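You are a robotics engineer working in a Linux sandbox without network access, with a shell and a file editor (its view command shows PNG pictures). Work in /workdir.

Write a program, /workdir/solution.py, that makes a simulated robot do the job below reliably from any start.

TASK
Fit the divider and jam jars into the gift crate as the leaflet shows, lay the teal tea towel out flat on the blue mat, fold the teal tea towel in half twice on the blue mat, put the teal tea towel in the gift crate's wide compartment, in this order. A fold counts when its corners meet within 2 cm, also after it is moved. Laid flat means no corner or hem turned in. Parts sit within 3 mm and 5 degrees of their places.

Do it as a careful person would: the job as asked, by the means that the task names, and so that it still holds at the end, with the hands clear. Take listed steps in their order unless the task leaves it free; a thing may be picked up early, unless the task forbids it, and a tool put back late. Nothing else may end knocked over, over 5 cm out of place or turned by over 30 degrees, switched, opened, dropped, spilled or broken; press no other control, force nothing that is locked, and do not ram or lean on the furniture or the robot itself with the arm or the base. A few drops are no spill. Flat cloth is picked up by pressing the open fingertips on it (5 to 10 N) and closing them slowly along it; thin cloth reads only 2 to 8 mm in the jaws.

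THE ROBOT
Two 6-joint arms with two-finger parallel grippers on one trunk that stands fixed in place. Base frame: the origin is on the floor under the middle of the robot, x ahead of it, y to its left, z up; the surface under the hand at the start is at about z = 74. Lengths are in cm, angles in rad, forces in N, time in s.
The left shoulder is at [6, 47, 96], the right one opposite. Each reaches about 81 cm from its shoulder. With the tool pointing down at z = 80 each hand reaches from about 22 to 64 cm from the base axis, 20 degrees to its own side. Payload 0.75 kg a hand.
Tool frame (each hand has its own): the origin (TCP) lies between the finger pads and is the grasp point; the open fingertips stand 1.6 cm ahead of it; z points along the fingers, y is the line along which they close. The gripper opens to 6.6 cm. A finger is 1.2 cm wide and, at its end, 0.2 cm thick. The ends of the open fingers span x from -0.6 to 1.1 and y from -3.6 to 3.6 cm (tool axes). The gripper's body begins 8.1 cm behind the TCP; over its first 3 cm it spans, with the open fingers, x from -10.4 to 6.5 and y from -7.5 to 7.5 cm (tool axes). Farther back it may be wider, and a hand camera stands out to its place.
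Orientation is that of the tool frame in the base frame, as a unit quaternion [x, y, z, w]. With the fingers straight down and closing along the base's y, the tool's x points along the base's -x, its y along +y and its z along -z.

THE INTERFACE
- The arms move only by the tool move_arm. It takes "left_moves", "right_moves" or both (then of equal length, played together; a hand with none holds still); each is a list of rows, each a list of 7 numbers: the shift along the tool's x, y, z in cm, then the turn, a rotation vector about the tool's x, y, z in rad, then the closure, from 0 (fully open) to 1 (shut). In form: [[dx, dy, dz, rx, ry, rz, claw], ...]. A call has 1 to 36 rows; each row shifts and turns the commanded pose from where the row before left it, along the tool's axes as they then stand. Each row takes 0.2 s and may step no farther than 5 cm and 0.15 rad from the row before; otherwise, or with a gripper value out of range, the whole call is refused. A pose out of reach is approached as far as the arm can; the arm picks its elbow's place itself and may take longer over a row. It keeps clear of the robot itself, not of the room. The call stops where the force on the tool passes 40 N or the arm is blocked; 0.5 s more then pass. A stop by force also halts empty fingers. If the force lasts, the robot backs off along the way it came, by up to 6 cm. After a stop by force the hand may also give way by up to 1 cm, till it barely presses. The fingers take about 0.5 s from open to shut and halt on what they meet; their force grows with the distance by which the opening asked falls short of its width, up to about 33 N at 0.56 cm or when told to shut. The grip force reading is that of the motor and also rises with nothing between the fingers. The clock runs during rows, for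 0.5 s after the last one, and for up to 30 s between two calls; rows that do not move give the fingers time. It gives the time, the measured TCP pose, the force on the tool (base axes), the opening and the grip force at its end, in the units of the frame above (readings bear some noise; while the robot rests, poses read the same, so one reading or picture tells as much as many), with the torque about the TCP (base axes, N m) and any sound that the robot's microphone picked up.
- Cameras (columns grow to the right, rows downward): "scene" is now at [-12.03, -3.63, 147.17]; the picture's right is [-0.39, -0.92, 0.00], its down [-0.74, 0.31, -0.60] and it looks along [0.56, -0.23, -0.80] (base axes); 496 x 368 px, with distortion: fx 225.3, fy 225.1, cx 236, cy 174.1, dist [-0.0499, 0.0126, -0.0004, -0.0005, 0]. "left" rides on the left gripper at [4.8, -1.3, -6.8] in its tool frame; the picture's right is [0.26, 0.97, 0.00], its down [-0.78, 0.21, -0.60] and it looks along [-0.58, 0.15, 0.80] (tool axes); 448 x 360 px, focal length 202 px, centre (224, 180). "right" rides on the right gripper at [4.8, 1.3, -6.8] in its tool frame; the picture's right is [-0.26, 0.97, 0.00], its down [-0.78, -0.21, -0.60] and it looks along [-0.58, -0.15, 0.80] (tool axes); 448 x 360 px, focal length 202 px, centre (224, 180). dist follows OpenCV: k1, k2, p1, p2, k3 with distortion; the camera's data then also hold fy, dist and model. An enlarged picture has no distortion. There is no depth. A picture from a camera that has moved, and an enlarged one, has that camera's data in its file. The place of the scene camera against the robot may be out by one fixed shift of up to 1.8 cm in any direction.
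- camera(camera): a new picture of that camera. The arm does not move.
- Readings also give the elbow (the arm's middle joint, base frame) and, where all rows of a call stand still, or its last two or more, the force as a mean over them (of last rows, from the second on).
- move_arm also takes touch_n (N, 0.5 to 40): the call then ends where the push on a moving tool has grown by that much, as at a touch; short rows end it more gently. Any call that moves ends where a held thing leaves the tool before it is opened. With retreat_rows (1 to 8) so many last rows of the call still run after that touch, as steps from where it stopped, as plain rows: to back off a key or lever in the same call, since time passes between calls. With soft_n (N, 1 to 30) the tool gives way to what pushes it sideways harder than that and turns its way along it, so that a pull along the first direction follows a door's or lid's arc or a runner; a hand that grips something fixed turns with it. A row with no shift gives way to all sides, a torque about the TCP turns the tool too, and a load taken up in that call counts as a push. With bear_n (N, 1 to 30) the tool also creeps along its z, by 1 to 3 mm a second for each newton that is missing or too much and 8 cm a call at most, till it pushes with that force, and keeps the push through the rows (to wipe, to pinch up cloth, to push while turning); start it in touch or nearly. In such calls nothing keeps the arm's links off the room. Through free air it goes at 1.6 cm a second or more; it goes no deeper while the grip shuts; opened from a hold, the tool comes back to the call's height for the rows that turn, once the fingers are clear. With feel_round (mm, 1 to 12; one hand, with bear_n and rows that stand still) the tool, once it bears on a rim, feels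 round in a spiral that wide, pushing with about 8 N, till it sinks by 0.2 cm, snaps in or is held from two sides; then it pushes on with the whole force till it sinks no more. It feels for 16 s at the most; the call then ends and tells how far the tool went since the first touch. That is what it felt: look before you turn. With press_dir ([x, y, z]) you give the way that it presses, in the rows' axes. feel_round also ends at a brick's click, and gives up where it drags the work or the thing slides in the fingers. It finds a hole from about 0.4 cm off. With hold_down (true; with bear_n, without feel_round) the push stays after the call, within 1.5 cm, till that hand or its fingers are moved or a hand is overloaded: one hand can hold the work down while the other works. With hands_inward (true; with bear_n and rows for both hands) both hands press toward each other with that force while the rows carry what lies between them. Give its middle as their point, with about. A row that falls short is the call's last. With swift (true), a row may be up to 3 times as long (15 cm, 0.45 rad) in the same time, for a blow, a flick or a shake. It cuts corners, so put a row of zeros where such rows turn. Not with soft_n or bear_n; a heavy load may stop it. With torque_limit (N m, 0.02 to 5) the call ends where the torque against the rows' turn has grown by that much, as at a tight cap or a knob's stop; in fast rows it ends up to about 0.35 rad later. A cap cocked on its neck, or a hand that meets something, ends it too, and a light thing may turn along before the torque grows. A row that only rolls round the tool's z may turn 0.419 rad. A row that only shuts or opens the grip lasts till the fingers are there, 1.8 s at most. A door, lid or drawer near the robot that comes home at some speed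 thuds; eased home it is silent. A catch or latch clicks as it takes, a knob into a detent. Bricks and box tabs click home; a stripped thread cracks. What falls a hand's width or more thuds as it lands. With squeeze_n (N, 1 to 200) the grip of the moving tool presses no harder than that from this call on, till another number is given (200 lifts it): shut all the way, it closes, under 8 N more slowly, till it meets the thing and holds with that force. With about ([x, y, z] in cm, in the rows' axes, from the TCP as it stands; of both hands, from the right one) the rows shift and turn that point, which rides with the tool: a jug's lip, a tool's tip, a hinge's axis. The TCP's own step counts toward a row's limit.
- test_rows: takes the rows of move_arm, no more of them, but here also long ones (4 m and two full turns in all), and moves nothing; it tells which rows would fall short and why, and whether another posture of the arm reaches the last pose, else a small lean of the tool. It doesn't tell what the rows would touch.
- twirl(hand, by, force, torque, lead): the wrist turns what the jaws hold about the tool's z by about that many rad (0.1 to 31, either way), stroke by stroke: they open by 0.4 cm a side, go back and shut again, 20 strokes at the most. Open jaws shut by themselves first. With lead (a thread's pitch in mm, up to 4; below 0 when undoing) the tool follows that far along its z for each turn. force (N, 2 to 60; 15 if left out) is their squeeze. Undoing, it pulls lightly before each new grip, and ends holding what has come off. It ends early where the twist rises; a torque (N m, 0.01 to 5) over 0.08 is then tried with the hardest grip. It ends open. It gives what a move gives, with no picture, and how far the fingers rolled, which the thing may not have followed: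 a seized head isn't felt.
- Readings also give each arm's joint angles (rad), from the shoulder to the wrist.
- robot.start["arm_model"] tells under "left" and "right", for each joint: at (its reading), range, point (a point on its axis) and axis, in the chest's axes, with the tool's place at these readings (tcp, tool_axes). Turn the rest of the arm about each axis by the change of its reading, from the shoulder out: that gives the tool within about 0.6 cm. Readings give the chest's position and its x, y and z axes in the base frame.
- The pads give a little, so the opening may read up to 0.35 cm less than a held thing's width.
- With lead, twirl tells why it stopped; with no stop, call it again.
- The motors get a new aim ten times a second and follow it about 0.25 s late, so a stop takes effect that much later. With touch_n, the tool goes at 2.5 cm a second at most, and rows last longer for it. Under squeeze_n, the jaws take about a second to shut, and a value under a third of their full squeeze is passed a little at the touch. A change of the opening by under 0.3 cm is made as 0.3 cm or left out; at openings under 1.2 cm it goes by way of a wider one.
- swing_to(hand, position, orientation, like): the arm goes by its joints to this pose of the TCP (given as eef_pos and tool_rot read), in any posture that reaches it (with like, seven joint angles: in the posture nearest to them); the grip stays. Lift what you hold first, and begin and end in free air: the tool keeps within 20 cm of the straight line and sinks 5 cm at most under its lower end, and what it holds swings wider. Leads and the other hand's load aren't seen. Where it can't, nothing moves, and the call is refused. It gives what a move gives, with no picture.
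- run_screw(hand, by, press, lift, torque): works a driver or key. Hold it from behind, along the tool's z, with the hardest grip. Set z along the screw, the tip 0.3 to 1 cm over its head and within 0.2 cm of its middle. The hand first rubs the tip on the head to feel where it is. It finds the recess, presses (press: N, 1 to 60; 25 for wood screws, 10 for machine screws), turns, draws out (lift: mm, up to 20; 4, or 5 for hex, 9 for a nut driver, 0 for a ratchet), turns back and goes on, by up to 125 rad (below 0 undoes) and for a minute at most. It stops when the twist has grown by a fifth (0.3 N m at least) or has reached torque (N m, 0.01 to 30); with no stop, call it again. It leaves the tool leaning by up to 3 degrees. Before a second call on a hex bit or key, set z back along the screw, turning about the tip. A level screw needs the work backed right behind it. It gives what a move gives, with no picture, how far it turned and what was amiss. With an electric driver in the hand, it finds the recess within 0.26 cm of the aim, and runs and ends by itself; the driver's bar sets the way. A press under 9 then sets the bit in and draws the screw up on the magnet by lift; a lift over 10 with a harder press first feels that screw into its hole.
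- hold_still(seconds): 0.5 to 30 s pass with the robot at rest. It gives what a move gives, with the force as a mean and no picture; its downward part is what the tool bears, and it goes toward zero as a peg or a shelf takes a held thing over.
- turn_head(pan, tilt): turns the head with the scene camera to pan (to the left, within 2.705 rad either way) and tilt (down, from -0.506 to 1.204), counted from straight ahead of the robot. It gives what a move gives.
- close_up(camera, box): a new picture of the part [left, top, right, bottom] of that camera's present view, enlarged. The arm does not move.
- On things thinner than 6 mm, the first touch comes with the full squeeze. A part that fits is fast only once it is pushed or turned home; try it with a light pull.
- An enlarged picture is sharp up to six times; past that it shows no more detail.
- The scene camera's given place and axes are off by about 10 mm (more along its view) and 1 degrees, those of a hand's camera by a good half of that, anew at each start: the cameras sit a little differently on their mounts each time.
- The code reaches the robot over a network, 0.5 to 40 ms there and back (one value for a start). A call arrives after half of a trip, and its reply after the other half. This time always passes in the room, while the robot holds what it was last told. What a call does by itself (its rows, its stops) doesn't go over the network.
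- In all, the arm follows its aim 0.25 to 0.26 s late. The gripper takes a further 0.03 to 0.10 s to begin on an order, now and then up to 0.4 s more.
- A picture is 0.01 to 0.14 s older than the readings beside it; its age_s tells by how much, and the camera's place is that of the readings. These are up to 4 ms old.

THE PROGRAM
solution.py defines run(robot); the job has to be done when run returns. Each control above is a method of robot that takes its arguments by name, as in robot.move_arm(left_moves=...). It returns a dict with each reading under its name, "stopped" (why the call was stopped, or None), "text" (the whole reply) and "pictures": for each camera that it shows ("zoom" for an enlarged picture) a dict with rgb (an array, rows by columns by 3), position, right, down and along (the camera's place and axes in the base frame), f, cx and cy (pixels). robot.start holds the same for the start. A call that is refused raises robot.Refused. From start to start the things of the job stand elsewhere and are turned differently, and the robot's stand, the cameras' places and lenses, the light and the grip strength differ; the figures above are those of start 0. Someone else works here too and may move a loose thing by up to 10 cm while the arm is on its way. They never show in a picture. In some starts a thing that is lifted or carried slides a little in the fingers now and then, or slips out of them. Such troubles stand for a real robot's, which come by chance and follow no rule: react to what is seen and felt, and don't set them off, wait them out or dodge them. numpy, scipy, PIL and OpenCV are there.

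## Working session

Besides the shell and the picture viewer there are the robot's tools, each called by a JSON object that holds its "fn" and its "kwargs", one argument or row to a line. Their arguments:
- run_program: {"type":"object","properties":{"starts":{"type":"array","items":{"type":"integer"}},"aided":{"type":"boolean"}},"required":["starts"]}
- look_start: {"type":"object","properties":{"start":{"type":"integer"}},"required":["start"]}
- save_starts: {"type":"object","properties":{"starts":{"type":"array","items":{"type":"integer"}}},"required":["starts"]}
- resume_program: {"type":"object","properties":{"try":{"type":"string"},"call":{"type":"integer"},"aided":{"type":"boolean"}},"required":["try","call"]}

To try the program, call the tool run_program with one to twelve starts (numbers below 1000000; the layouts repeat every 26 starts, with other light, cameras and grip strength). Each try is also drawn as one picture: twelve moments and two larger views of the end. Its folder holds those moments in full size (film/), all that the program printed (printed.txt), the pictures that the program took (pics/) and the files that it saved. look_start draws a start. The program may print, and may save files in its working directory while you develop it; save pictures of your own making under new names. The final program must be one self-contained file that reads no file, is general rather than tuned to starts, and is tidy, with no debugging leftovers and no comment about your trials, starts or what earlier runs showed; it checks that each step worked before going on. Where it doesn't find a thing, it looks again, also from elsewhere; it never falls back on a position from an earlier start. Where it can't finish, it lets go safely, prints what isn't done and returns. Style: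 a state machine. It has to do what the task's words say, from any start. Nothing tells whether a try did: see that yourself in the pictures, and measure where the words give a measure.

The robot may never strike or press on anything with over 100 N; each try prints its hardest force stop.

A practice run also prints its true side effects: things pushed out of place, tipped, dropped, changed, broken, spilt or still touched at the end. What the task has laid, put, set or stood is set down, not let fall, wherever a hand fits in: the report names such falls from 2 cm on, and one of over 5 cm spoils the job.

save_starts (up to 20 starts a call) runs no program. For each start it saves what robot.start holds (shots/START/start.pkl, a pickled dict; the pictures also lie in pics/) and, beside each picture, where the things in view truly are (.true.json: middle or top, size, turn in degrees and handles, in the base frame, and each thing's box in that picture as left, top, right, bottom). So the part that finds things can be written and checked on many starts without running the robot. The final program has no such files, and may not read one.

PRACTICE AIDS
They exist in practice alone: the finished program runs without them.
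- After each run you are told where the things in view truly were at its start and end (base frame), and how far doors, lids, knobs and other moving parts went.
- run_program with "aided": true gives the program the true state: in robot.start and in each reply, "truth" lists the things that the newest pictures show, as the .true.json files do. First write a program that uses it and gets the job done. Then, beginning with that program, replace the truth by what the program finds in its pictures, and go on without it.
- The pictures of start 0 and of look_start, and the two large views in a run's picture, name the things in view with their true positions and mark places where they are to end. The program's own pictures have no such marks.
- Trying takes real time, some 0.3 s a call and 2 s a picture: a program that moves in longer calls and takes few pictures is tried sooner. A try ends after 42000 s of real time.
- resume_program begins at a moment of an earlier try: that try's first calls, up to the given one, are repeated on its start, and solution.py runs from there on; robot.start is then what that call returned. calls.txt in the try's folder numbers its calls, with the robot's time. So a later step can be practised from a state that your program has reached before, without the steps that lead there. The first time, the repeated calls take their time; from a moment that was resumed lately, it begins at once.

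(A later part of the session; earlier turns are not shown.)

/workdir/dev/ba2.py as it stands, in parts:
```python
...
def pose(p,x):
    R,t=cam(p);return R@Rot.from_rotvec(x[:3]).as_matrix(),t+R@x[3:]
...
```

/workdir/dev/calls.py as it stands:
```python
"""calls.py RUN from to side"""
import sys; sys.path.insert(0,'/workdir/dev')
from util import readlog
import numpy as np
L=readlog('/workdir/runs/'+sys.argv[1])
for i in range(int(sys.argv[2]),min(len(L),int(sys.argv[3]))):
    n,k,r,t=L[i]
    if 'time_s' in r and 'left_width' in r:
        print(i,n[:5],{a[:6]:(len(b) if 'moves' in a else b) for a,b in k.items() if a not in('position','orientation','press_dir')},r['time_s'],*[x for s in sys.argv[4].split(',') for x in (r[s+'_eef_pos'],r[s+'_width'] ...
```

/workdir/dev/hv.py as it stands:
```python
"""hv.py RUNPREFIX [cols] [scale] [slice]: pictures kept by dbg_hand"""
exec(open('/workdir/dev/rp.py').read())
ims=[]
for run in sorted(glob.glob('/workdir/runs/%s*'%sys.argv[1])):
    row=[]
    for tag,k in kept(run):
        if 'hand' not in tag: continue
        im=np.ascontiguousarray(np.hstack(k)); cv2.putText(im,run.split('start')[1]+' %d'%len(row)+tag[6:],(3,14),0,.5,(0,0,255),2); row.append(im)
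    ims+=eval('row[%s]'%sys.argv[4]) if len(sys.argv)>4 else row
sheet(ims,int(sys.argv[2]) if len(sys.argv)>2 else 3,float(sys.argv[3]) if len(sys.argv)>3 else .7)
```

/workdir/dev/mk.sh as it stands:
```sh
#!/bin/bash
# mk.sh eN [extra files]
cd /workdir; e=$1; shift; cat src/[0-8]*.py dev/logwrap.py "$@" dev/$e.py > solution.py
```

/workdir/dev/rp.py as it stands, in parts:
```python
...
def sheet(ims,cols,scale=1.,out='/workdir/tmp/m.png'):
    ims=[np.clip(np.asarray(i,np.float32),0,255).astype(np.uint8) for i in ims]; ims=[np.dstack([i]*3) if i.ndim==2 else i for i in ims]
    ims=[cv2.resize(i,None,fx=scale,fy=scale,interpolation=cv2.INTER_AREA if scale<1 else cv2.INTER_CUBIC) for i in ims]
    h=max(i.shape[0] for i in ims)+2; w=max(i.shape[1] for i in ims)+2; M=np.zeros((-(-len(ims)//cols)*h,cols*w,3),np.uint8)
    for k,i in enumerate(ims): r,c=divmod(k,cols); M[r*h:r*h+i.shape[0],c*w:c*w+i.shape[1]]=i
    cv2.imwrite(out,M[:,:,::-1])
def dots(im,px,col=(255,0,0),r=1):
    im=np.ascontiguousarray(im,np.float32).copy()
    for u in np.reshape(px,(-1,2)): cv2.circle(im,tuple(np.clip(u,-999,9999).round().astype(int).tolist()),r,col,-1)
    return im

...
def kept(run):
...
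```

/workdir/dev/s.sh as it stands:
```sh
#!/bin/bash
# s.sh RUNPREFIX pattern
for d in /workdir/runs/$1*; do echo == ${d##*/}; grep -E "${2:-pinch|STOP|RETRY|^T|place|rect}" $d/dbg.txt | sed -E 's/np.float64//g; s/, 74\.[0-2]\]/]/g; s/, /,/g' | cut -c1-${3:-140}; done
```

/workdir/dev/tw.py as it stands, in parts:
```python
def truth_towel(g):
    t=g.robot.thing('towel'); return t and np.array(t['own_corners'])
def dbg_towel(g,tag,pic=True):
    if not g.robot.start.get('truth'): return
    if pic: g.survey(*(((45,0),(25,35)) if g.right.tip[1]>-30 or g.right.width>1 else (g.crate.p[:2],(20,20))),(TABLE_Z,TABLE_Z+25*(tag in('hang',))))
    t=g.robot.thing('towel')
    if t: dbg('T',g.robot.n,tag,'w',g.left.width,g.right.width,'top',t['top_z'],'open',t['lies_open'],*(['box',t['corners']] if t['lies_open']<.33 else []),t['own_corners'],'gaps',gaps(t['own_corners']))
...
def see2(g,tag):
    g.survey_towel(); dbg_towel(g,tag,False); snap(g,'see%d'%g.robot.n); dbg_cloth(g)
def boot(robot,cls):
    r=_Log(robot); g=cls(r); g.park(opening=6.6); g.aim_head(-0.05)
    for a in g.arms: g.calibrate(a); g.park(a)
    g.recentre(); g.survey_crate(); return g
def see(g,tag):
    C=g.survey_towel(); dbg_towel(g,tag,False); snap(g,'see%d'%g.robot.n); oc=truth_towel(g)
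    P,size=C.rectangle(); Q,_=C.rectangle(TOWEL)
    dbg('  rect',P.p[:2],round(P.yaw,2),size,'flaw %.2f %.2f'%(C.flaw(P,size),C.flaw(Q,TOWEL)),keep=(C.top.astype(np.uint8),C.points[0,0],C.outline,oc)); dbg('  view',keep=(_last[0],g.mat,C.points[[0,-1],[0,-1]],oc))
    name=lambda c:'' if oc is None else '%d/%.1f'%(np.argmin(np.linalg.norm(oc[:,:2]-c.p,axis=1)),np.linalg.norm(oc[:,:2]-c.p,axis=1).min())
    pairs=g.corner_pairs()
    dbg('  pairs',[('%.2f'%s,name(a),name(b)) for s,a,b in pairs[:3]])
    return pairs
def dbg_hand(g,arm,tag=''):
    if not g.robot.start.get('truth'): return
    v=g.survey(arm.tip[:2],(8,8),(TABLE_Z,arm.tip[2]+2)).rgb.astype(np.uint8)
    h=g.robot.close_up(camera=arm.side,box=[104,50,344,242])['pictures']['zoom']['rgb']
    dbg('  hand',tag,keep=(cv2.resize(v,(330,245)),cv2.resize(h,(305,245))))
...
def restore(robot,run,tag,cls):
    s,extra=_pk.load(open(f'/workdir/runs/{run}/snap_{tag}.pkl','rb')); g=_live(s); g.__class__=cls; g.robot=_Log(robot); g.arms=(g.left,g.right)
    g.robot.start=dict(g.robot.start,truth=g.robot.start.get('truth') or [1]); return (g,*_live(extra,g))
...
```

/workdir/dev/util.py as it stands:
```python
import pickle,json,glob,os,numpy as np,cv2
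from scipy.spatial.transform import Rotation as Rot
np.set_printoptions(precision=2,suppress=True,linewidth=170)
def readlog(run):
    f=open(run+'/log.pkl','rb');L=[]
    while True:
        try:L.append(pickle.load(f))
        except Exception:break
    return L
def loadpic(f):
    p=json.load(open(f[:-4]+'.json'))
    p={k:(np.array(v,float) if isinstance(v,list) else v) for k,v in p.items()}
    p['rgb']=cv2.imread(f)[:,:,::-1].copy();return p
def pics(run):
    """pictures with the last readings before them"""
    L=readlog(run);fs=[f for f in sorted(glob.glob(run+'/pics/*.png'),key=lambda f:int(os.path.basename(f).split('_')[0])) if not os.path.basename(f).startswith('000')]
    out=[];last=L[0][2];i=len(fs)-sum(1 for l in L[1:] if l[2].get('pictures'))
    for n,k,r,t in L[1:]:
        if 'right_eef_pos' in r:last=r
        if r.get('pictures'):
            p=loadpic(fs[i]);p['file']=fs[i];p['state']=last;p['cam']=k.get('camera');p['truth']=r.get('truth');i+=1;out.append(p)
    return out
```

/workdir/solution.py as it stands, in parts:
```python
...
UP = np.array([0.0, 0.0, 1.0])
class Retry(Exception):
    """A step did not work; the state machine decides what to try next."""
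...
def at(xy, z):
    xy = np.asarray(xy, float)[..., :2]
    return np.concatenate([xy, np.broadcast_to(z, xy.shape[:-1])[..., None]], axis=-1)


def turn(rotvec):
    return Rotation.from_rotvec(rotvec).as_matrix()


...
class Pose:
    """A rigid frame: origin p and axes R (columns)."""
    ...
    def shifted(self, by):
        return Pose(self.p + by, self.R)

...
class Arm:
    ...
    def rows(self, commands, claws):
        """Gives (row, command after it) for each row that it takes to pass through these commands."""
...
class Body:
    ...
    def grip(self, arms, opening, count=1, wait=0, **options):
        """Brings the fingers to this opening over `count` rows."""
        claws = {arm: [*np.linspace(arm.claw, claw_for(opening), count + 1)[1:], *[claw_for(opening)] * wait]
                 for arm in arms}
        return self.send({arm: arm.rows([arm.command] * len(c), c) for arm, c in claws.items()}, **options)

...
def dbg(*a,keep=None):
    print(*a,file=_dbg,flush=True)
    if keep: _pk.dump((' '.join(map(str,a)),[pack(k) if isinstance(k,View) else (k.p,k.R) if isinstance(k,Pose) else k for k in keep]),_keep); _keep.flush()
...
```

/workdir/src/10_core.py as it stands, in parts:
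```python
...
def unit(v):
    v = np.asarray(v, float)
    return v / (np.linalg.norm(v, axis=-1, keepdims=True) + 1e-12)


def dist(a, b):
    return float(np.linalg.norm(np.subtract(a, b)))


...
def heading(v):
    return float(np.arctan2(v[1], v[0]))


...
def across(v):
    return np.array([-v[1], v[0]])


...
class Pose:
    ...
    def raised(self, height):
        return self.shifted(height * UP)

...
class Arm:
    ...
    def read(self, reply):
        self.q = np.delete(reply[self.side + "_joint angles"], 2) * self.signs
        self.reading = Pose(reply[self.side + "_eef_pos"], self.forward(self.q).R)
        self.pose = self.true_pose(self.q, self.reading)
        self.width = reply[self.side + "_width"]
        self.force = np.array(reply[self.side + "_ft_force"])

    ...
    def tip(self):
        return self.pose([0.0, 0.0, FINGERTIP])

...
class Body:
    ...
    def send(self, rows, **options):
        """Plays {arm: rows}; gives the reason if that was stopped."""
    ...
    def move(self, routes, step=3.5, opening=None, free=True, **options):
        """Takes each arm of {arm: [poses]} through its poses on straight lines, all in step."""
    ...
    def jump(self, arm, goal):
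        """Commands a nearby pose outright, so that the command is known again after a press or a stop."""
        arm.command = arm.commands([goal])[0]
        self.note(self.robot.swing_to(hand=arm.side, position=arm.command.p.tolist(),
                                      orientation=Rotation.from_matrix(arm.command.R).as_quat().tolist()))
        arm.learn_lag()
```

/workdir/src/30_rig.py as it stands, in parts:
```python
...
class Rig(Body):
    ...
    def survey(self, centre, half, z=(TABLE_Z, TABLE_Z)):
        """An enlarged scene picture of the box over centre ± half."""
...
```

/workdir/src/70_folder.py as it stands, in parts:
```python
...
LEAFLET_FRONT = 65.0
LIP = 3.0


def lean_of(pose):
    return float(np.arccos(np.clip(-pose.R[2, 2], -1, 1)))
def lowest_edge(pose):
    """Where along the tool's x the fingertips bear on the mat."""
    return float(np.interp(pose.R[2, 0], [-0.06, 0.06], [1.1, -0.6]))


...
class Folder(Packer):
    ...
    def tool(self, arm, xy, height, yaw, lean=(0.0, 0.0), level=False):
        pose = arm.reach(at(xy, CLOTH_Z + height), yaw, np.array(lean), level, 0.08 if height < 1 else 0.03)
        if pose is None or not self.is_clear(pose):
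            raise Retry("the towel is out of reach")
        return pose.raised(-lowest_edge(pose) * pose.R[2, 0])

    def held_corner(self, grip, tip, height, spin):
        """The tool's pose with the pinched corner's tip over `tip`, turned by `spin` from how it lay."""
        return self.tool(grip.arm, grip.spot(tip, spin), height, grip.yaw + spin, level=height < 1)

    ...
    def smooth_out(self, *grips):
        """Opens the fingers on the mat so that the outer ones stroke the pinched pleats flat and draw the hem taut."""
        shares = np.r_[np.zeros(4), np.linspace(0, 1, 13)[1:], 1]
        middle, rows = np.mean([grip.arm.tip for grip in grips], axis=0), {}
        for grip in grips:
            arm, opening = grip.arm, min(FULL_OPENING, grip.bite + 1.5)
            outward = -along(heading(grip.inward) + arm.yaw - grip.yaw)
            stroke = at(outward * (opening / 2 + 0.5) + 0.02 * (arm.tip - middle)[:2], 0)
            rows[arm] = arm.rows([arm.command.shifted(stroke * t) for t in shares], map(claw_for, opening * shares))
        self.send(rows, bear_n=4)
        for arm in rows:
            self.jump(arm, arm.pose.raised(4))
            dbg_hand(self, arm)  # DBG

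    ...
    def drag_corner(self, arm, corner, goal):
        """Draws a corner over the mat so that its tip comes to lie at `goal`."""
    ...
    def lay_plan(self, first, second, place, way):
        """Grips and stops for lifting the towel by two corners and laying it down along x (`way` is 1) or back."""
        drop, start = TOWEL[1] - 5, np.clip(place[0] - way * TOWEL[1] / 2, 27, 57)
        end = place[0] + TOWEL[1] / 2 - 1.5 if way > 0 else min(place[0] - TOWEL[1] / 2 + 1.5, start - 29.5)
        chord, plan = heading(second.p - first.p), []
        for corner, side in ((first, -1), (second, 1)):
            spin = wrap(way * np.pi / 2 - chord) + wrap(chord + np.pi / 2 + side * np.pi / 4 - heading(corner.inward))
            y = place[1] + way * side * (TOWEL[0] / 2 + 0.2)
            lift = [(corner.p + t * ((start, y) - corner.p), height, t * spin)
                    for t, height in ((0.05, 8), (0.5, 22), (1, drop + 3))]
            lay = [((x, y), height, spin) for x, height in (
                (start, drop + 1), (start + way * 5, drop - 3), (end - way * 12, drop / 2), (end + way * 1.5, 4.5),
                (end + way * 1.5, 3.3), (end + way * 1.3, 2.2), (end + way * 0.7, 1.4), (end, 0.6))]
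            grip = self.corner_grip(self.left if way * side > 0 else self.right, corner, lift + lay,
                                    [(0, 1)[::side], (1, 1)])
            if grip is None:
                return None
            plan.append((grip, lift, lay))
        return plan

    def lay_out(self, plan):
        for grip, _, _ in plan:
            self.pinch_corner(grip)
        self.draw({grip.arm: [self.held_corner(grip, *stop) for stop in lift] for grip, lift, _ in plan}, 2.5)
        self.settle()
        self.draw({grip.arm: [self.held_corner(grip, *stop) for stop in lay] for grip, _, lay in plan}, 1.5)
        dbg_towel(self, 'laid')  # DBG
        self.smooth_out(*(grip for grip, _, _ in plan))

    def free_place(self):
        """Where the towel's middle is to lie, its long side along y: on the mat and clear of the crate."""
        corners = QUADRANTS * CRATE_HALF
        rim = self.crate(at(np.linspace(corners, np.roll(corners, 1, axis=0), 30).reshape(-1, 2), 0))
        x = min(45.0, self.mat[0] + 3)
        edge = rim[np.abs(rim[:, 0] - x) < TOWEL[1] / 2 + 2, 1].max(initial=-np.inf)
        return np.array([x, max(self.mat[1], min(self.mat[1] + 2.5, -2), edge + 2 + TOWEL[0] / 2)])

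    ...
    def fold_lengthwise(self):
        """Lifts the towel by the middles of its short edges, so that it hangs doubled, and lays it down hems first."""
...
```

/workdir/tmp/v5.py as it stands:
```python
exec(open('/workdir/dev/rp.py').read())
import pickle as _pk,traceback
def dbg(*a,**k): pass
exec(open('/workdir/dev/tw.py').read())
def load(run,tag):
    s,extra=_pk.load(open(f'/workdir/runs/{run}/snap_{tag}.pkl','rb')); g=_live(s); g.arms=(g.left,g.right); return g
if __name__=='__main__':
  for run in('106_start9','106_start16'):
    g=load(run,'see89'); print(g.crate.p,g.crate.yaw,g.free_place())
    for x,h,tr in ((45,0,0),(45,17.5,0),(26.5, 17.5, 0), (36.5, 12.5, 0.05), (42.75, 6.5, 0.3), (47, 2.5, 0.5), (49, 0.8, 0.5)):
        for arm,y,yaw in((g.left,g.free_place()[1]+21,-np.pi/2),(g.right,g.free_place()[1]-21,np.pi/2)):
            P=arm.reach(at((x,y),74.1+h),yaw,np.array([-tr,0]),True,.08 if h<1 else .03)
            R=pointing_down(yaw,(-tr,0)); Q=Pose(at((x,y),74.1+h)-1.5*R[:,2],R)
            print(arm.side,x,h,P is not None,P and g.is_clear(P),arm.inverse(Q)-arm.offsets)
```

View /workdir/tmp/m.png

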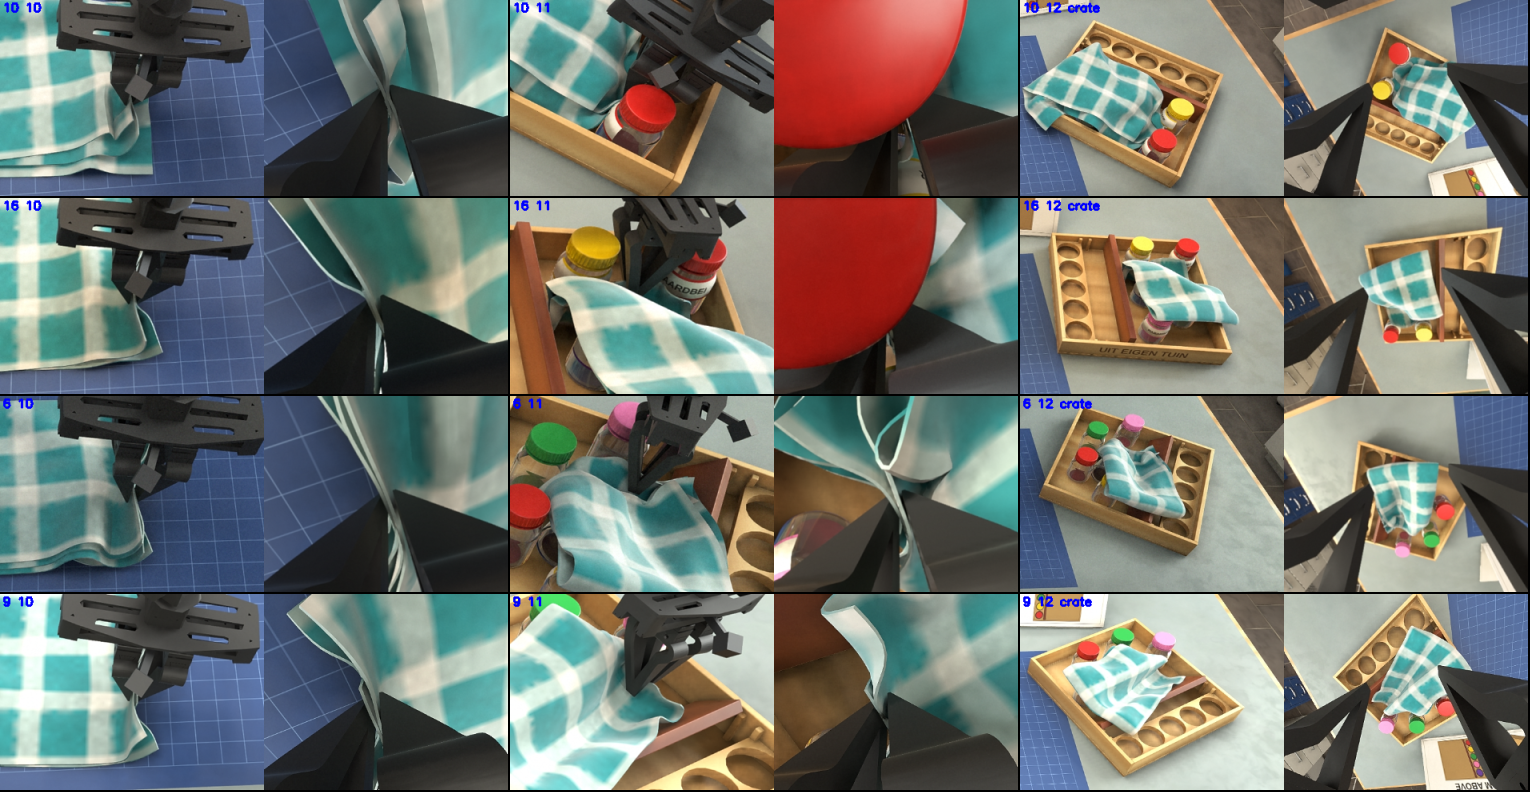

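```bash
cd /workdir && bash dev/s.sh 107 '^T (7|8|10)|rect' 150 | grep -v 'flaw [0-9.]* [0-9]'; for r in 107_start{6,9,10,16}; do python3 dev/calls.py $r 78 81 left,right | cut -c40-; done; python3 - <<'EOF'
exec(open('/workdir/dev/rp.py').read())
ims=[]
for run in sorted(glob.glob('/workdir/runs/107_*')):
    K=kept(run); R=[k for t,k in K if 'rect' in t]; H=[k for t,k in K if 'hand' in t]
    top,p0,out,oc=R[2]; px=lambda p:((np.array(p)[...,:2]-p0)/.15)[...,::-1]
    im=dots(top,px(out),(255,0,0),0); im=dots(im,px(oc),(255,255,0),2); im=cv2.resize(np.ascontiguousarray(im[::-1,::-1]),(305,245))
    ims+=[im,H[2][1],H[4][1],H[3][1],H[5][1]]
sheet(ims,5,1.)
EOF
```

```text
== 107_start10
T 77 hang w 0.24 0.21 top 106.6 open 0.09 box [[24.4,21.1,103.1],[23.4,21.4,104.5],[21.4,-24.7,101.5],[23.6,-24.9,105.7]] [[24.4,21.1,103.1],[24.6,19.
T 79 laid w 0.24 0.21 top 76.4 open 0.86 [[56.0,21.1],[27.3,19.8],[28.3,-25.2],[56.7,-23.8]] gaps []
T 89 flat w 6.03 5.97 top 75.4 open 0.95 [[60.1,18.3],[27.4,16.3],[33.3,-28.3],[64.8,-25.1]] gaps []
  rect [45.68 -4.34] 1.68 [45.09 32.34] flaw 1.38
T 102 hang w 0.24 0.21 top 93.0 open 0.11 box [[24.8,20.8,88.1],[23.7,20.6,79.5],[23.4,-24.8,78.3],[24.5,-24.8,81.4]] [[24.4,20.8,76.6],[24.4,20.5,76.
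T 104 down w 0.24 0.21 top 76.3 open 0.5 [[30.0,20.7],[29.6,20.5],[31.8,-24.7,74.4],[28.4,-24.0]] gaps [0.5,3.5]
T 109 strip w 2.52 2.46 top 75.7 open 0.52 [[30.0,20.7],[29.6,20.5],[31.8,-24.7,74.3],[28.4,-24.0]] gaps [0.5,3.5]
  rect [37.26 -1.93] 1.54 [45.05 17.1 ] flaw 1.62
  rect [36.65 15.99] 1.51 [44.86 16.55] flaw 2.18
  rect [34.29  0.9 ] 1.54 [13.8  13.95] flaw 2.53
  rect [34.68  1.12] -0.01 [14.74 13.97] flaw 3.20
  rect [36.54  4.97] 1.54 [22.98 18.22] flaw 0.44
== 107_start16
T 77 hang w 0.22 0.22 top 106.6 open 0.09 box [[23.7,21.2,103.6],[22.7,21.4,104.9],[21.1,-24.7,103.2],[23.6,-24.3,103.4]] [[23.7,21.2,103.6],[23.7,20.
T 79 laid w 0.22 0.23 top 76.7 open 0.86 [[54.0,20.9],[25.2,19.9],[26.1,-25.0],[54.0,-24.3]] gaps []
T 89 flat w 6.0 5.97 top 75.5 open 0.96 [[57.8,20.4],[25.2,20.1],[26.5,-25.2],[58.5,-22.7]] gaps []
  rect [40.74 -2.43] 1.59 [45.15 32.52] flaw 1.14
T 102 hang w 0.25 0.25 top 93.0 open 0.11 box [[25.0,21.2,77.8],[24.4,21.2,74.5],[24.5,-24.6,78.2],[25.3,-24.7,81.3]] [[24.4,21.2,74.5],[24.9,20.8,77.
T 104 down w 0.25 0.24 top 76.5 open 0.53 [[28.7,21.2],[32.1,20.8,74.3],[32.6,-24.5,74.4],[29.4,-24.0,74.4]] gaps [3.4,3.2]
T 109 strip w 2.52 2.48 top 75.5 open 0.54 [[28.7,21.2],[32.1,20.8,74.3],[32.6,-24.5,74.4],[29.4,-24.0,74.4]] gaps [3.4,3.2]
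  rect [37.24 -1.93] 1.58 [45.57 18.67] flaw 0.67
  rect [35.75 16.81] 1.54 [44.93 18.34] flaw 2.20
  rect [33.76  1.62] 3.13 [15.28 13.65] flaw 3.85
  rect [34.44  2.03] 3.13 [16.61 14.43] flaw 3.95
  rect [35.23  5.99] 1.54 [22.86 18.29] flaw 0.74
== 107_start6
T 77 hang w 0.23 0.23 top 106.4 open 0.09 box [[24.2,19.1,103.1],[23.3,19.4,104.3],[22.2,-26.2,89.8],[24.5,-25.8,103.7]] [[24.2,19.1,103.1],[24.6,18.1
T 79 laid w 0.23 0.23 top 76.1 open 0.87 [[56.7,19.2],[28.2,19.2],[28.1,-25.8],[56.3,-25.7]] gaps []
T 89 flat w 6.01 6.01 top 75.7 open 0.97 [[63.0,18.6],[29.6,15.8],[33.9,-28.9],[64.8,-25.1]] gaps []
  rect [47.37 -5.25] 1.65 [45.11 33.11] flaw 1.61
T 101 hang w 0.23 0.26 top 93.1 open 0.1 box [[25.7,19.3,79.7],[24.4,18.9,93.1],[23.7,-26.3,76.3],[25.2,-26.2,79.4]] [[25.5,19.4,76.3],[25.3,19.0,76.4
T 103 down w 0.23 0.26 top 76.3 open 0.5 [[30.5,19.7],[30.4,19.5],[30.2,-25.8],[30.4,-26.0]] gaps [0.2,0.3]
T 108 strip w 2.51 2.48 top 75.5 open 0.51 [[30.6,19.7],[30.4,19.5],[30.2,-25.8],[30.4,-26.0]] gaps [0.3,0.3]
  rect [38.01 -3.37] 1.56 [45.19 17.53] flaw 0.82
  rect [37.51 16.35] 1.57 [44.38 17.06] flaw 2.75
  rect [37.15  1.32] 0.01 [16.29 13.61] flaw 4.91
  rect [37.23  1.45] 0.01 [16.47 13.94] flaw 4.52
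  rect [37.45  5.73] 1.58 [22.64 17.16] flaw 0.45
== 107_start9
T 77 hang w 0.24 0.24 top 106.6 open 0.08 box [[25.1,20.2,104.3],[23.6,20.5,104.6],[22.7,-25.8,103.2],[24.0,-25.5,103.3]] [[25.1,20.2,104.3],[25.4,19.
T 79 laid w 0.24 0.24 top 76.7 open 0.86 [[56.8,20.3],[27.6,19.2],[29.4,-25.9],[56.3,-24.9]] gaps []
T 89 flat w 5.95 6.02 top 77.1 open 0.89 [[62.4,19.9],[29.1,15.8],[36.2,-28.9],[62.9,-24.4,74.5]] gaps []
  rect [47.1  -4.55] 1.71 [45.21 30.46] flaw 3.04
T 101 hang w 0.24 0.32 top 93.1 open 0.11 box [[24.8,20.5,78.0],[23.8,20.1,89.8],[23.4,-25.2,78.2],[24.8,-25.0,79.7]] [[24.7,20.5,74.9],[24.6,20.1,78.
T 103 down w 0.24 0.24 top 76.4 open 0.54 [[28.1,20.4],[31.4,20.2,74.3],[32.1,-25.0,74.3],[28.8,-24.8]] gaps [3.3,3.3]
T 108 strip w 2.55 2.48 top 75.5 open 0.55 [[28.1,20.4],[31.3,20.3,74.3],[32.1,-25.0,74.3],[28.8,-24.8]] gaps [3.2,3.3]
  rect [37.43 -2.52] 1.59 [45.3  18.77] flaw 0.39
  rect [36.03 16.17] 1.53 [44.93 18.45] flaw 2.53
  rect [34.42  1.08] 3.12 [16.58 13.63] flaw 4.13
  rect [35.52  1.44] 3.13 [18.75 14.09] flaw 6.19
  rect [35.35  5.87] 1.51 [22.57 18.31] flaw 0.55
40.0 [55.23, 18.44, 76.35] 0.23 26.4 [-17.4, 6.5, 5.9] [54.73, -23.16, 76.02] 0.23 26.1 [-9.0, -3.2, 4.8]  
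bear_n': 4} 143.9 [58.76, 18.45, 75.87] 5.97 0.2 [-23.2, 10.0, 9.0] [58.04, -23.6, 75.88] 5.97 0.1 [-22.2, -8.1, 8.8]  
38.8 [54.88, 19.4, 76.24] 0.24 17.6 [-17.0, 9.0, 6.2] [54.88, -22.58, 76.6] 0.24 22.8 [-10.3, -3.2, 2.9]  
bear_n': 4} 142.7 [58.13, 19.19, 75.69] 5.92 0.0 [-25.2, 11.4, 8.9] [58.34, -22.51, 75.86] 5.98 0.1 [-22.9, -9.0, 7.6]  
41.4 [54.2, 19.53, 76.17] 0.24 32.9 [5.2, -6.9, 5.8] [54.65, -21.58, 76.85] 0.21 33.7 [-16.0, -3.3, 4.1]  
bear_n': 4} 145.3 [57.34, 20.47, 75.58] 5.94 0.0 [-29.2, 10.6, 7.5] [58.54, -22.51, 75.8] 5.94 0.3 [-21.0, -7.5, 9.2]  
40.1 [52.43, 19.36, 76.66] 0.22 23.9 [18.8, -15.1, -4.9] [52.19, -21.32, 76.88] 0.23 23.8 [18.2, 14.1, -5.9]  
bear_n': 4} 144.1 [56.61, 19.48, 75.85] 6.03 1.1 [-21.6, 10.6, 9.4] [56.54, -21.7, 75.94] 6.01 0.6 [-19.0, -8.6, 10.1]  
```

View /workdir/tmp/m.png

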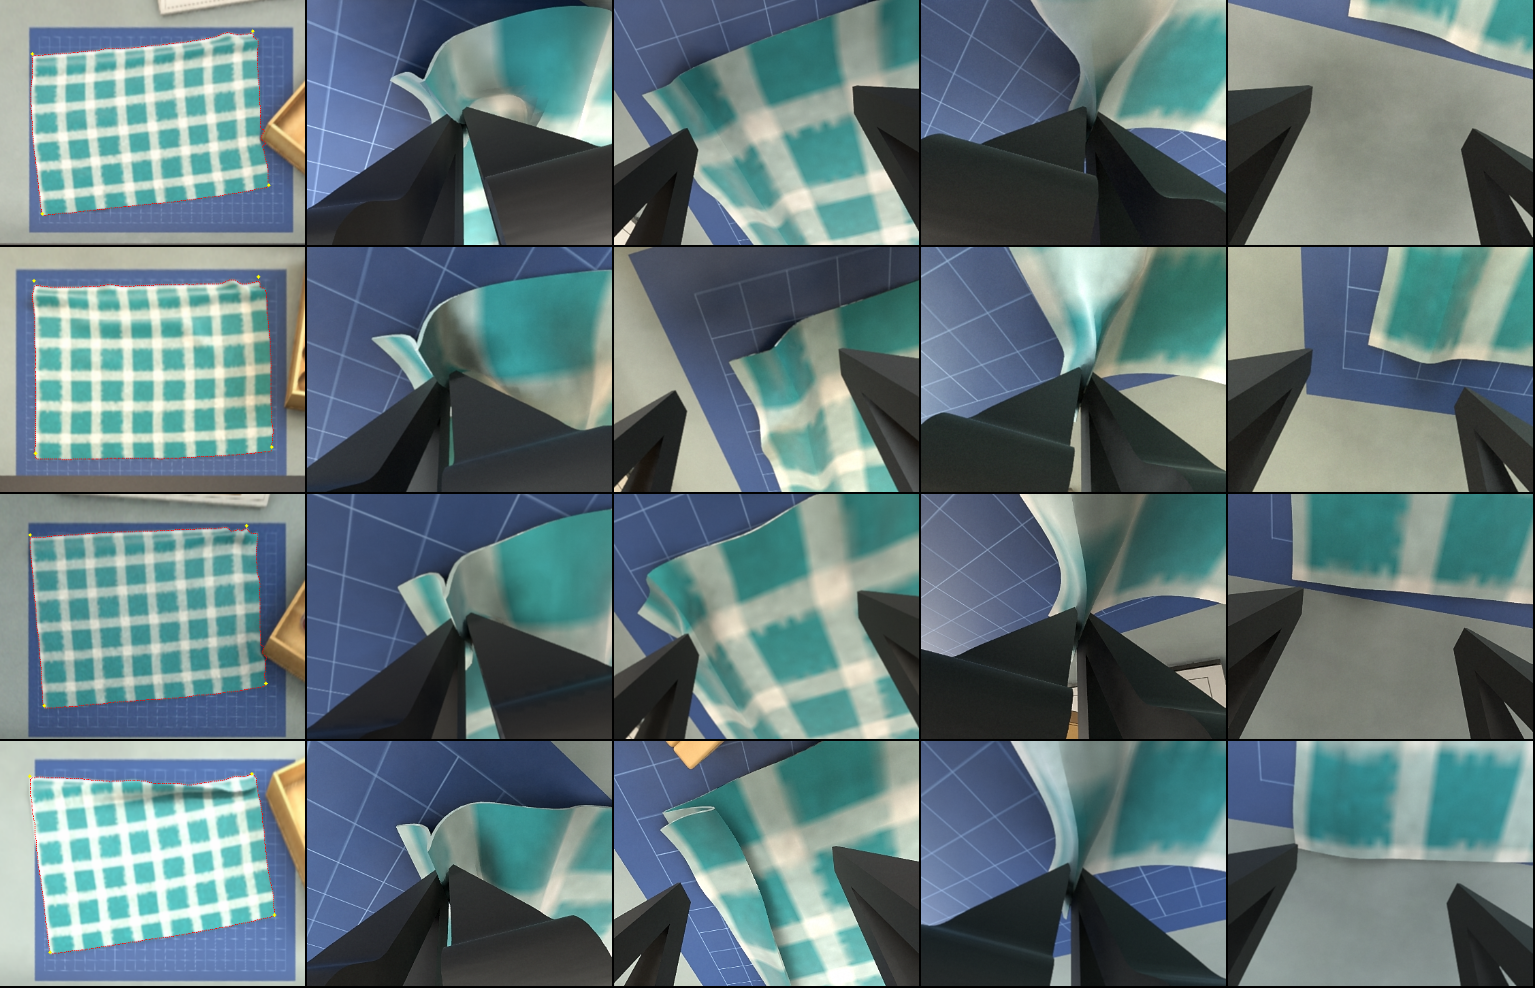

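```bash
cd /workdir && cat > tmp/v6.py <<'EOF'
import sys; sys.path.insert(0,'/workdir/tmp')
from v5 import *
for run in sorted(glob.glob('/workdir/runs/10[4-9]_*')):
    sn=sorted(glob.glob(run+'/snap_see*'))
    if not sn: continue
    g=load(run.split('/')[-1],sn[0].split('snap_')[1][:-4]); L=readlog(run); prev=None
    def oc(i,d):
        while 0<=i<len(L):
            if L[i][2].get('pictures'):
                t=[t for t in L[i][2].get('truth') or [] if 'towel' in t['name']]
                if t: return np.array(t[0]['own_corners'])
            i+=d
    for i,(n,k,r,t) in enumerate(L):
        if n=='move_arm' and 'bear_n' in k and 'left_moves' in k and 'right_moves' in k and k['left_moves'][-1][6]<.5:
            a0,a1=oc(i,-1),oc(i+6,1); out=[]
            for arm in g.arms:
                res=[]
                for rr in(prev,r):
                    arm.read(rr); y=arm.pose.R[:,1]; way=1 if arm.pose.p[0]>45 else -1; y=y*np.sign(y[0])*way; res+=[y[2]]
                    z=arm.tip[2]+lowest_edge(arm.pose)*arm.pose.R[2,0]-74
                    res+=[z]
                far,near=(0,1) if arm is g.left else (3,2)
                if way<0: far,near=near,far
                out+=['%s outer-up %.3f z %.2f -> %.3f z %.2f yaw %.1f drag %.1f len %.1f |'%(arm.side[0],*res,arm.yaw,way*(a1[near,0]-a0[near,0]),dist(a1[far],a1[near]))]
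            print(run[14:],i,k['bear_n'],*out)
        if 'left_width' in r: prev=r
EOF
python3 tmp/v6.py
```

```text
104_start16 86 4 l outer-up 0.007 z 0.49 -> -0.014 z 0.34 yaw -0.8 drag 1.8 len 29.3 | r outer-up -0.009 z 0.53 -> 0.020 z 0.20 yaw 1.6 drag 1.3 len 31.1 |
104_start16 126 4 l outer-up -0.011 z 1.27 -> -0.029 z 0.43 yaw -1.3 drag 4.3 len 25.5 | r outer-up -0.016 z 1.18 -> -0.029 z 0.18 yaw 1.5 drag -0.0 len 31.8 |
104_start4 87 4 l outer-up -0.010 z 0.40 -> -0.018 z 0.12 yaw 1.5 drag 1.7 len 33.3 | r outer-up -0.007 z 0.22 -> 0.024 z 0.06 yaw 1.6 drag 0.4 len 31.6 |
104_start4 120 4 l outer-up -0.005 z 1.14 -> -0.025 z 0.27 yaw -1.6 drag -0.0 len 33.2 | r outer-up -0.015 z 1.09 -> -0.026 z 0.02 yaw 1.5 drag 0.3 len 32.7 |
104_start6 86 4 l outer-up -0.003 z 0.26 -> -0.020 z 0.22 yaw 1.5 drag 2.0 len 33.4 | r outer-up -0.003 z 0.43 -> -0.007 z 0.30 yaw 1.6 drag 5.2 len 31.7 |
104_start6 119 4 l outer-up -0.007 z 1.02 -> -0.030 z 0.34 yaw -1.6 drag -0.0 len 32.7 | r outer-up -0.011 z 1.07 -> -0.034 z 0.32 yaw 1.5 drag -0.0 len 33.2 |
104_start8 86 4 l outer-up 0.006 z 0.64 -> -0.009 z 0.16 yaw 1.5 drag 1.4 len 33.1 | r outer-up -0.001 z 0.55 -> 0.023 z 0.50 yaw 1.6 drag 0.0 len 32.0 |
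104_start8 119 4 l outer-up -0.006 z 1.14 -> -0.016 z 0.29 yaw -1.5 drag 0.3 len 33.1 | r outer-up -0.012 z 0.68 -> -0.030 z 0.38 yaw 1.5 drag -0.2 len 33.4 |
104_start9 86 4 l outer-up -0.008 z 0.38 -> -0.025 z 0.15 yaw 1.5 drag 1.6 len 33.4 | r outer-up 0.000 z 0.35 -> -0.008 z 0.30 yaw 1.6 drag 6.0 len 31.1 |
104_start9 119 4 l outer-up -0.012 z 1.34 -> -0.029 z 0.34 yaw -1.6 drag 0.7 len 32.4 | r outer-up -0.007 z 1.07 -> -0.024 z 0.26 yaw 1.5 drag 0.1 len 33.1 |
105_start10 80 6 l outer-up -0.006 z 0.32 -> -0.017 z 0.33 yaw 1.5 drag 1.0 len 33.3 | r outer-up -0.006 z 0.47 -> -0.005 z 0.30 yaw 1.6 drag 0.7 len 33.3 |
105_start16 80 6 l outer-up -0.007 z 0.52 -> 0.020 z 0.35 yaw 1.5 drag -0.1 len 33.2 | r outer-up -0.013 z 0.49 -> 0.026 z 0.14 yaw 1.6 drag 0.5 len 32.0 |
105_start6 80 6 l outer-up 0.012 z 0.61 -> -0.004 z 0.12 yaw 1.5 drag 2.0 len 33.5 | r outer-up 0.001 z 0.39 -> -0.002 z 0.29 yaw 1.6 drag 5.9 len 31.2 |
105_start9 80 6 l outer-up -0.005 z 0.36 -> -0.012 z 0.12 yaw 1.5 drag 1.5 len 33.4 | r outer-up -0.003 z 0.26 -> -0.007 z 0.24 yaw 1.7 drag 0.8 len 33.0 |
106_start10 80 6 l outer-up -0.009 z 0.50 -> -0.015 z 0.35 yaw 1.5 drag 0.9 len 33.4 | r outer-up -0.003 z 0.85 -> -0.008 z 0.40 yaw 1.6 drag 4.7 len 31.4 |
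106_start16 80 6 l outer-up -0.006 z 0.59 -> 0.031 z 0.43 yaw 1.5 drag -0.3 len 33.4 | r outer-up 0.006 z 1.41 -> 0.037 z 0.18 yaw 1.5 drag 0.8 len 29.0 |
106_start6 80 6 l outer-up 0.002 z 0.44 -> 0.009 z 0.10 yaw 1.5 drag 1.7 len 33.0 | r outer-up -0.005 z 0.35 -> -0.004 z 0.17 yaw 1.6 drag 0.6 len 33.3 |
106_start9 80 6 l outer-up -0.008 z 0.40 -> -0.000 z 0.13 yaw 1.5 drag 1.5 len 33.4 | r outer-up 0.006 z 1.05 -> 0.017 z 0.25 yaw 1.6 drag 0.9 len 32.3 |
107_start10 80 4 l outer-up -0.004 z 0.89 -> -0.028 z 0.32 yaw 1.5 drag 0.1 len 32.8 | r outer-up 0.002 z 1.38 -> 0.008 z 0.33 yaw 1.6 drag 5.0 len 31.7 |
107_start16 80 4 l outer-up -0.002 z 1.20 -> 0.038 z 0.36 yaw 1.4 drag 0.0 len 32.6 | r outer-up 0.001 z 1.23 -> 0.038 z 0.25 yaw 1.6 drag 0.4 len 32.1 |
107_start6 80 4 l outer-up 0.004 z 0.62 -> 0.001 z 0.13 yaw 1.5 drag 1.4 len 33.5 | r outer-up -0.002 z 0.49 -> -0.003 z 0.35 yaw 1.5 drag 5.8 len 31.1 |
107_start9 80 4 l outer-up 0.001 z 0.66 -> -0.000 z 0.11 yaw 1.5 drag 1.5 len 33.6 | r outer-up 0.010 z 1.04 -> 0.015 z 0.30 yaw 1.6 drag 6.8 len 27.1 |
```

```bash
cd /workdir && python3 - <<'EOF'
p='src/70_folder.py'; s=open(p).read()
s=s.replace('''                (start, drop + 1), (start + way * 5, drop - 3), (end - way * 12, drop / 2), (end + way * 1.5, 4.5),
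                (end + way * 1.5, 3.3), (end + way * 1.3, 2.2), (end + way * 0.7, 1.4), (end, 0.6))]''','''                (start, drop + 1), (start + way * 5, drop - 3), (end - way * 12, drop / 2),
                *((end + way * x, height) for x, height in LANDING))]''')
s=s.replace("LIP = 3.0\n","LIP = 3.0\nLANDING = ((-1.5, 4.5), (0.5, 2.6), (0.4, 1.6), (0, 0.5))\nSTROKE_ROLL = 0.02\n")
s=s.replace('''            rows[arm] = arm.rows([arm.command.shifted(stroke * t) for t in shares], map(claw_for, opening * shares))''','''            tilted = Pose(arm.command.p, turn(np.cross(UP, at(outward, 0)) * STROKE_ROLL) @ arm.command.R)
            rows[arm] = arm.rows([tilted.shifted(stroke * t) for t in shares], map(claw_for, opening * shares))''')
s=s.replace("np.r_[np.zeros(4), np.linspace(0, 1, 13)[1:], 1]","np.r_[np.zeros(6), np.linspace(0, 1, 13)[1:], 1]")
s=s.replace("level=height < 1)","level=height < 3)")
s=s.replace("""        dbg_towel(self, 'laid')  # DBG
""","""        dbg_towel(self, 'laid'); [dbg_hand(self, grip.arm) for grip, _, _ in plan]  # DBG
""")
open(p,'w').write(s)
EOF
cat > dev/e57.py <<'EOF'
def run(robot):
    g=boot(robot,Folder)
    try:
        _,a,b=see(g,'look')[0]; x=np.clip(a.p[0]+1,31,37); goal=np.array([x,np.sqrt(54.5**2-(x-6)**2)-47])
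        g.drag_corner(g.left,a,goal)
        pairs=see(g,'look'); _,a,b=min(pairs[:3],key=lambda p:dist(p[1].p,goal)>3)
        plan=g.lay_plan(a,b,g.free_place(),1); dbg('place',g.free_place(),plan and np.array([p[0].cost for p in plan]))
        if not plan: raise Retry('no plan')
        g.lay_out(plan)
        see2(g,'flat'); g.fold_lengthwise()
        see2(g,'strip')
    except Retry as e: print('RETRY',e); dbg('RETRY',e)
EOF
bash dev/mk.sh e57 dev/tw.py; python3 -m py_compile solution.py; python3 dev/calls.py 107_start16 89 101 left,right | cut -c1-220; python3 dev/hv.py 107_start16 2 0.9 6:8
```

```text
90 move_ {'left_m': 21, 'right_': 21} 155.9 [40.89, 17.72, 77.88] 4.99 0.1 [4.0, -2.6, 4.6] [42.4, -22.62, 79.46] 4.97 0.0 [4.2, 1.2, 5.8]  
91 move_ {'left_m': 3, 'right_': 3} 157.0 [40.85, 17.79, 76.28] 4.99 0.2 [3.5, -2.9, 5.5] [41.97, -22.6, 76.39] 4.97 0.0 [0.7, -0.3, 5.1]  
92 move_ {'left_m': 23, 'right_': 23, 'bear_n': 5} 164.3 [40.94, 17.77, 75.73] 0.35 0.0 [5.5, -4.8, 4.2] [42.05, -22.46, 75.77] 0.34 0.4 [5.9, 3.8, 3.6] stopped in row 20 (left hand): the held thing left stopped in row 2
93 move_ {'left_m': 3, 'right_': 3, 'bear_n': 5} 166.2 [41.22, 17.54, 75.74] 0.26 24.4 [-5.8, 4.2, 11.4] [42.35, -22.23, 75.78] 0.25 23.6 [-6.0, -2.9, 10.4]  
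94 swing {'hand': 'left'} 167.0 [40.97, 17.86, 77.15] 0.25 24.0 [-1.7, -0.5, -7.2] [42.35, -22.23, 75.78] 0.25 24.2 [-6.1, -3.7, 12.2]  
97 swing {'hand': 'right'} 167.9 [40.96, 17.88, 77.18] 0.25 23.7 [-1.2, 0.8, -7.5] [42.05, -22.46, 77.03] 0.25 24.3 [11.2, 7.5, -7.8]  
100 move_ {'left_m': 15, 'right_': 15} 171.5 [24.96, 18.46, 92.98] 0.25 23.4 [7.9, -12.1, 0.5] [25.08, -22.27, 93.22] 0.25 23.8 [9.0, 9.7, 0.1]  
```

View /workdir/tmp/m.png

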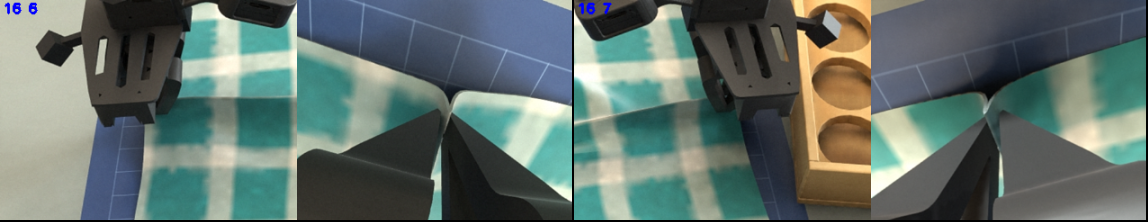

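```bash
cd /workdir && cat > dev/e58.py <<'EOF'
def last(robot,cls=Folder):
    run,tag=open('/workdir/tmp/run').read().split()[:2]
    return restore(robot,run,tag,cls)
def run(robot):
    g,=last(robot)
    for force,roll,w,wait in eval(open('/workdir/tmp/args').read()):
        g.survey((45,0),(25,35)); c=truth_towel(g)[:,:2]; way=unit(c[2]+c[3]-c[0]-c[1]); d=across(way)
        P={g.left:g.tool(g.left,(c[0]+c[1])/2+1.75*way,0,heading(way),roll*d,True),g.right:g.tool(g.right,(c[2]+c[3])/2-1.75*way,0,heading(-way),roll*d,True)}
        g.move({a:[p.raised(6),p.raised(3)] for a,p in P.items()},opening=w); g.move({a:[p.raised(.9)] for a,p in P.items()},step=1.)
        ws=w*np.r_[np.ones(wait),np.linspace(1,0,15)[1:],0,0]; t0=g.reply['time_s']
        g.send({a:a.rows([a.command]*len(ws),map(claw_for,ws)) for a in P},bear_n=force); dt=g.reply['time_s']-t0
        g.survey((45,0),(25,35)); e=truth_towel(g)[:,:2]; m=(e-c)@d
        rl=[(a.pose.R[:,1]*np.sign(a.pose.R[0,1]))[2] for a in P]
        dbg('G',force,roll,w,wait,'dt %.1f'%dt,'L far/near %.1f %.1f'%(m[0],m[1]),'off %.1f'%(((e[0]+e[1])/2-g.left.tip[:2])@d),g.left.width,'| R %.1f %.1f'%(m[3],m[2]),'off %.1f'%(((e[2]+e[3])/2-g.right.tip[:2])@d),g.right.width,'far-up',np.round(rl,3).tolist(),'len %.1f %.1f'%(dist(c[0],c[1]),dist(c[2],c[3])))
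        ws=(w+1)*np.r_[np.zeros(8),np.linspace(0,1,12)[1:],1]
        g.send({a:a.rows([a.command]*len(ws),map(claw_for,ws)) for a in P},bear_n=8)
        for a in P: g.jump(a,a.pose.raised(3))
EOF
bash dev/mk.sh e58 dev/tw.py; echo 106_start6 see89 > tmp/run; echo "[(5,0,5,7),(10,0,5,7),(5,.03,5,7),(10,.03,5,7),(5,-.03,5,7),(10,-.03,5,7),(5,0,3.5,7),(10,0,3.5,7),(10,.03,3.5,7),(10,-.03,3.5,7),(5,0,5,7),(5,0,5,14)]" > tmp/args
```

```text
(no output)
```

{"fn": "resume_program", "kwargs": {
  "try": "106_start6",
  "call": 89,
  "aided": true
}}

```text
start 6: the program ran to its end; ended at 399 s after 98 calls; force stops 0; side effects: none; picture: runs/108_start6/film.png
truly, at the start (base frame, cm): crate divider middle [43.1, -50.1, 77.0], turned 58.0 degrees; strawberry jam jar middle [45.6, -37.7, 78.0], turned 58.0 degrees; quince jam jar middle [38.5, -40.9, 78.0], turned 58.0 degrees; gooseberry jam jar middle [53.2, -42.6, 78.0], turned 58.0 degrees; rhubarb jam jar middle [53.3, -50.4, 78.0], turned 58.0 degrees; blackberry jam jar middle [45.9, -45.6, 78.0], turned 58.0 degrees; teal tea towel middle [46.9, 21.2, 75.5], its own corners [[56.6, 5.7, 74.1], [67.7, 18.8, 74.1], [27.4, 21.1, 74.1], [35.4, 11.0, 74.1]], 37% lying open; blue mat top [45.0, -7.0, 74.0], turned -90.0 degrees; gift crate's wide compartment top [46.3, -45.0, 74.6], turned 58.0 degrees; gift crate middle [44.4, -48.0, 76.1], turned 58.0 degrees
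truly, at the end (base frame, cm): crate divider middle [43.1, -50.1, 77.0], turned 58.0 degrees; strawberry jam jar middle [45.6, -37.7, 78.0], turned 58.0 degrees; quince jam jar middle [38.5, -40.9, 78.0], turned 58.0 degrees; gooseberry jam jar middle [53.2, -42.6, 78.0], turned 58.0 degrees; rhubarb jam jar middle [53.3, -50.4, 78.0], turned 58.0 degrees; blackberry jam jar middle [45.9, -45.6, 78.0], turned 58.0 degrees; teal tea towel middle [50.6, -4.7, 74.3], its own corners [[62.2, 19.4, 74.1], [33.4, 15.9, 74.1], [40.5, -27.9, 76.2], [68.1, -25.0, 74.1]], 89% lying open; blue mat top [45.0, -7.0, 74.0], turned -90.0 degrees; gift crate's wide compartment top [46.3, -45.0, 74.6], turned 58.0 degrees; gift crate middle [44.4, -48.0, 76.1], turned 58.0 degrees; jam gift leaflet middle [79.8, -8.6, 87.3], turned -94.0 degrees
```

```bash
cd /workdir && bash dev/s.sh 108 '^G' 190
```

```text
== 108_start6
G 5 0 5 7 dt 6.8 L far/near 1.3 2.9 off 1.1 0.0 | R -0.4 2.8 off 0.4 0.2 far-up [0.03,0.026] len 33.0 33.3
G 10 0 5 7 dt 10.4 L far/near -1.4 2.3 off 0.2 0.23 | R -0.5 1.6 off 0.2 0.53 far-up [0.009,0.017] len 32.8 31.2
G 5 0.03 5 7 dt 6.6 L far/near -0.8 1.7 off 0.5 0.26 | R -0.5 1.5 off 0.4 0.26 far-up [0.038,0.035] len 31.9 31.4
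G 10 0.03 5 7 dt 7.9 L far/near 0.3 1.0 off -0.1 0.0 | R -0.0 2.1 off 0.4 0.26 far-up [0.053,0.049] len 30.7 31.1
G 5 -0.03 5 7 dt 10.3 L far/near -2.1 -1.2 off -2.0 0.0 | R -0.3 1.2 off 0.1 0.43 far-up [-0.021,-0.013] len 30.6 30.9
G 10 -0.03 5 7 dt 10.1 L far/near -0.9 2.1 off 0.2 0.26 | R 0.2 1.8 off 0.4 0.26 far-up [-0.015,-0.008] len 32.2 30.9
G 5 0 3.5 7 dt 12.7 L far/near -0.4 1.2 off 0.5 0.2 | R 0.2 1.8 off 0.6 0.26 far-up [0.002,0.013] len 30.9 31.2
G 10 0 3.5 7 dt 11.3 L far/near 0.4 0.3 off -0.8 0.0 | R 0.1 1.7 off -0.3 0.26 far-up [0.044,0.048] len 29.6 31.0
G 10 0.03 3.5 7 dt 20.5 L far/near 0.0 1.0 off -0.4 0.17 | R 0.3 -0.3 off -0.7 0.17 far-up [0.059,0.057] len 30.1 30.0
G 10 -0.03 3.5 7 dt 15.5 L far/near 0.4 -0.4 off -0.9 0.1 | R -0.9 0.2 off -1.1 0.1 far-up [-0.0,-0.003] len 29.2 31.1
G 5 0 5 7 dt 6.8 L far/near -1.1 -0.7 off -1.3 0.23 | R -0.2 4.4 off 1.7 0.23 far-up [0.017,0.011] len 30.2 30.8
G 5 0 5 14 dt 10.3 L far/near -2.8 0.3 off -2.2 0.26 | R -1.1 0.0 off -1.7 0.26 far-up [0.028,0.036] len 30.5 28.1
```

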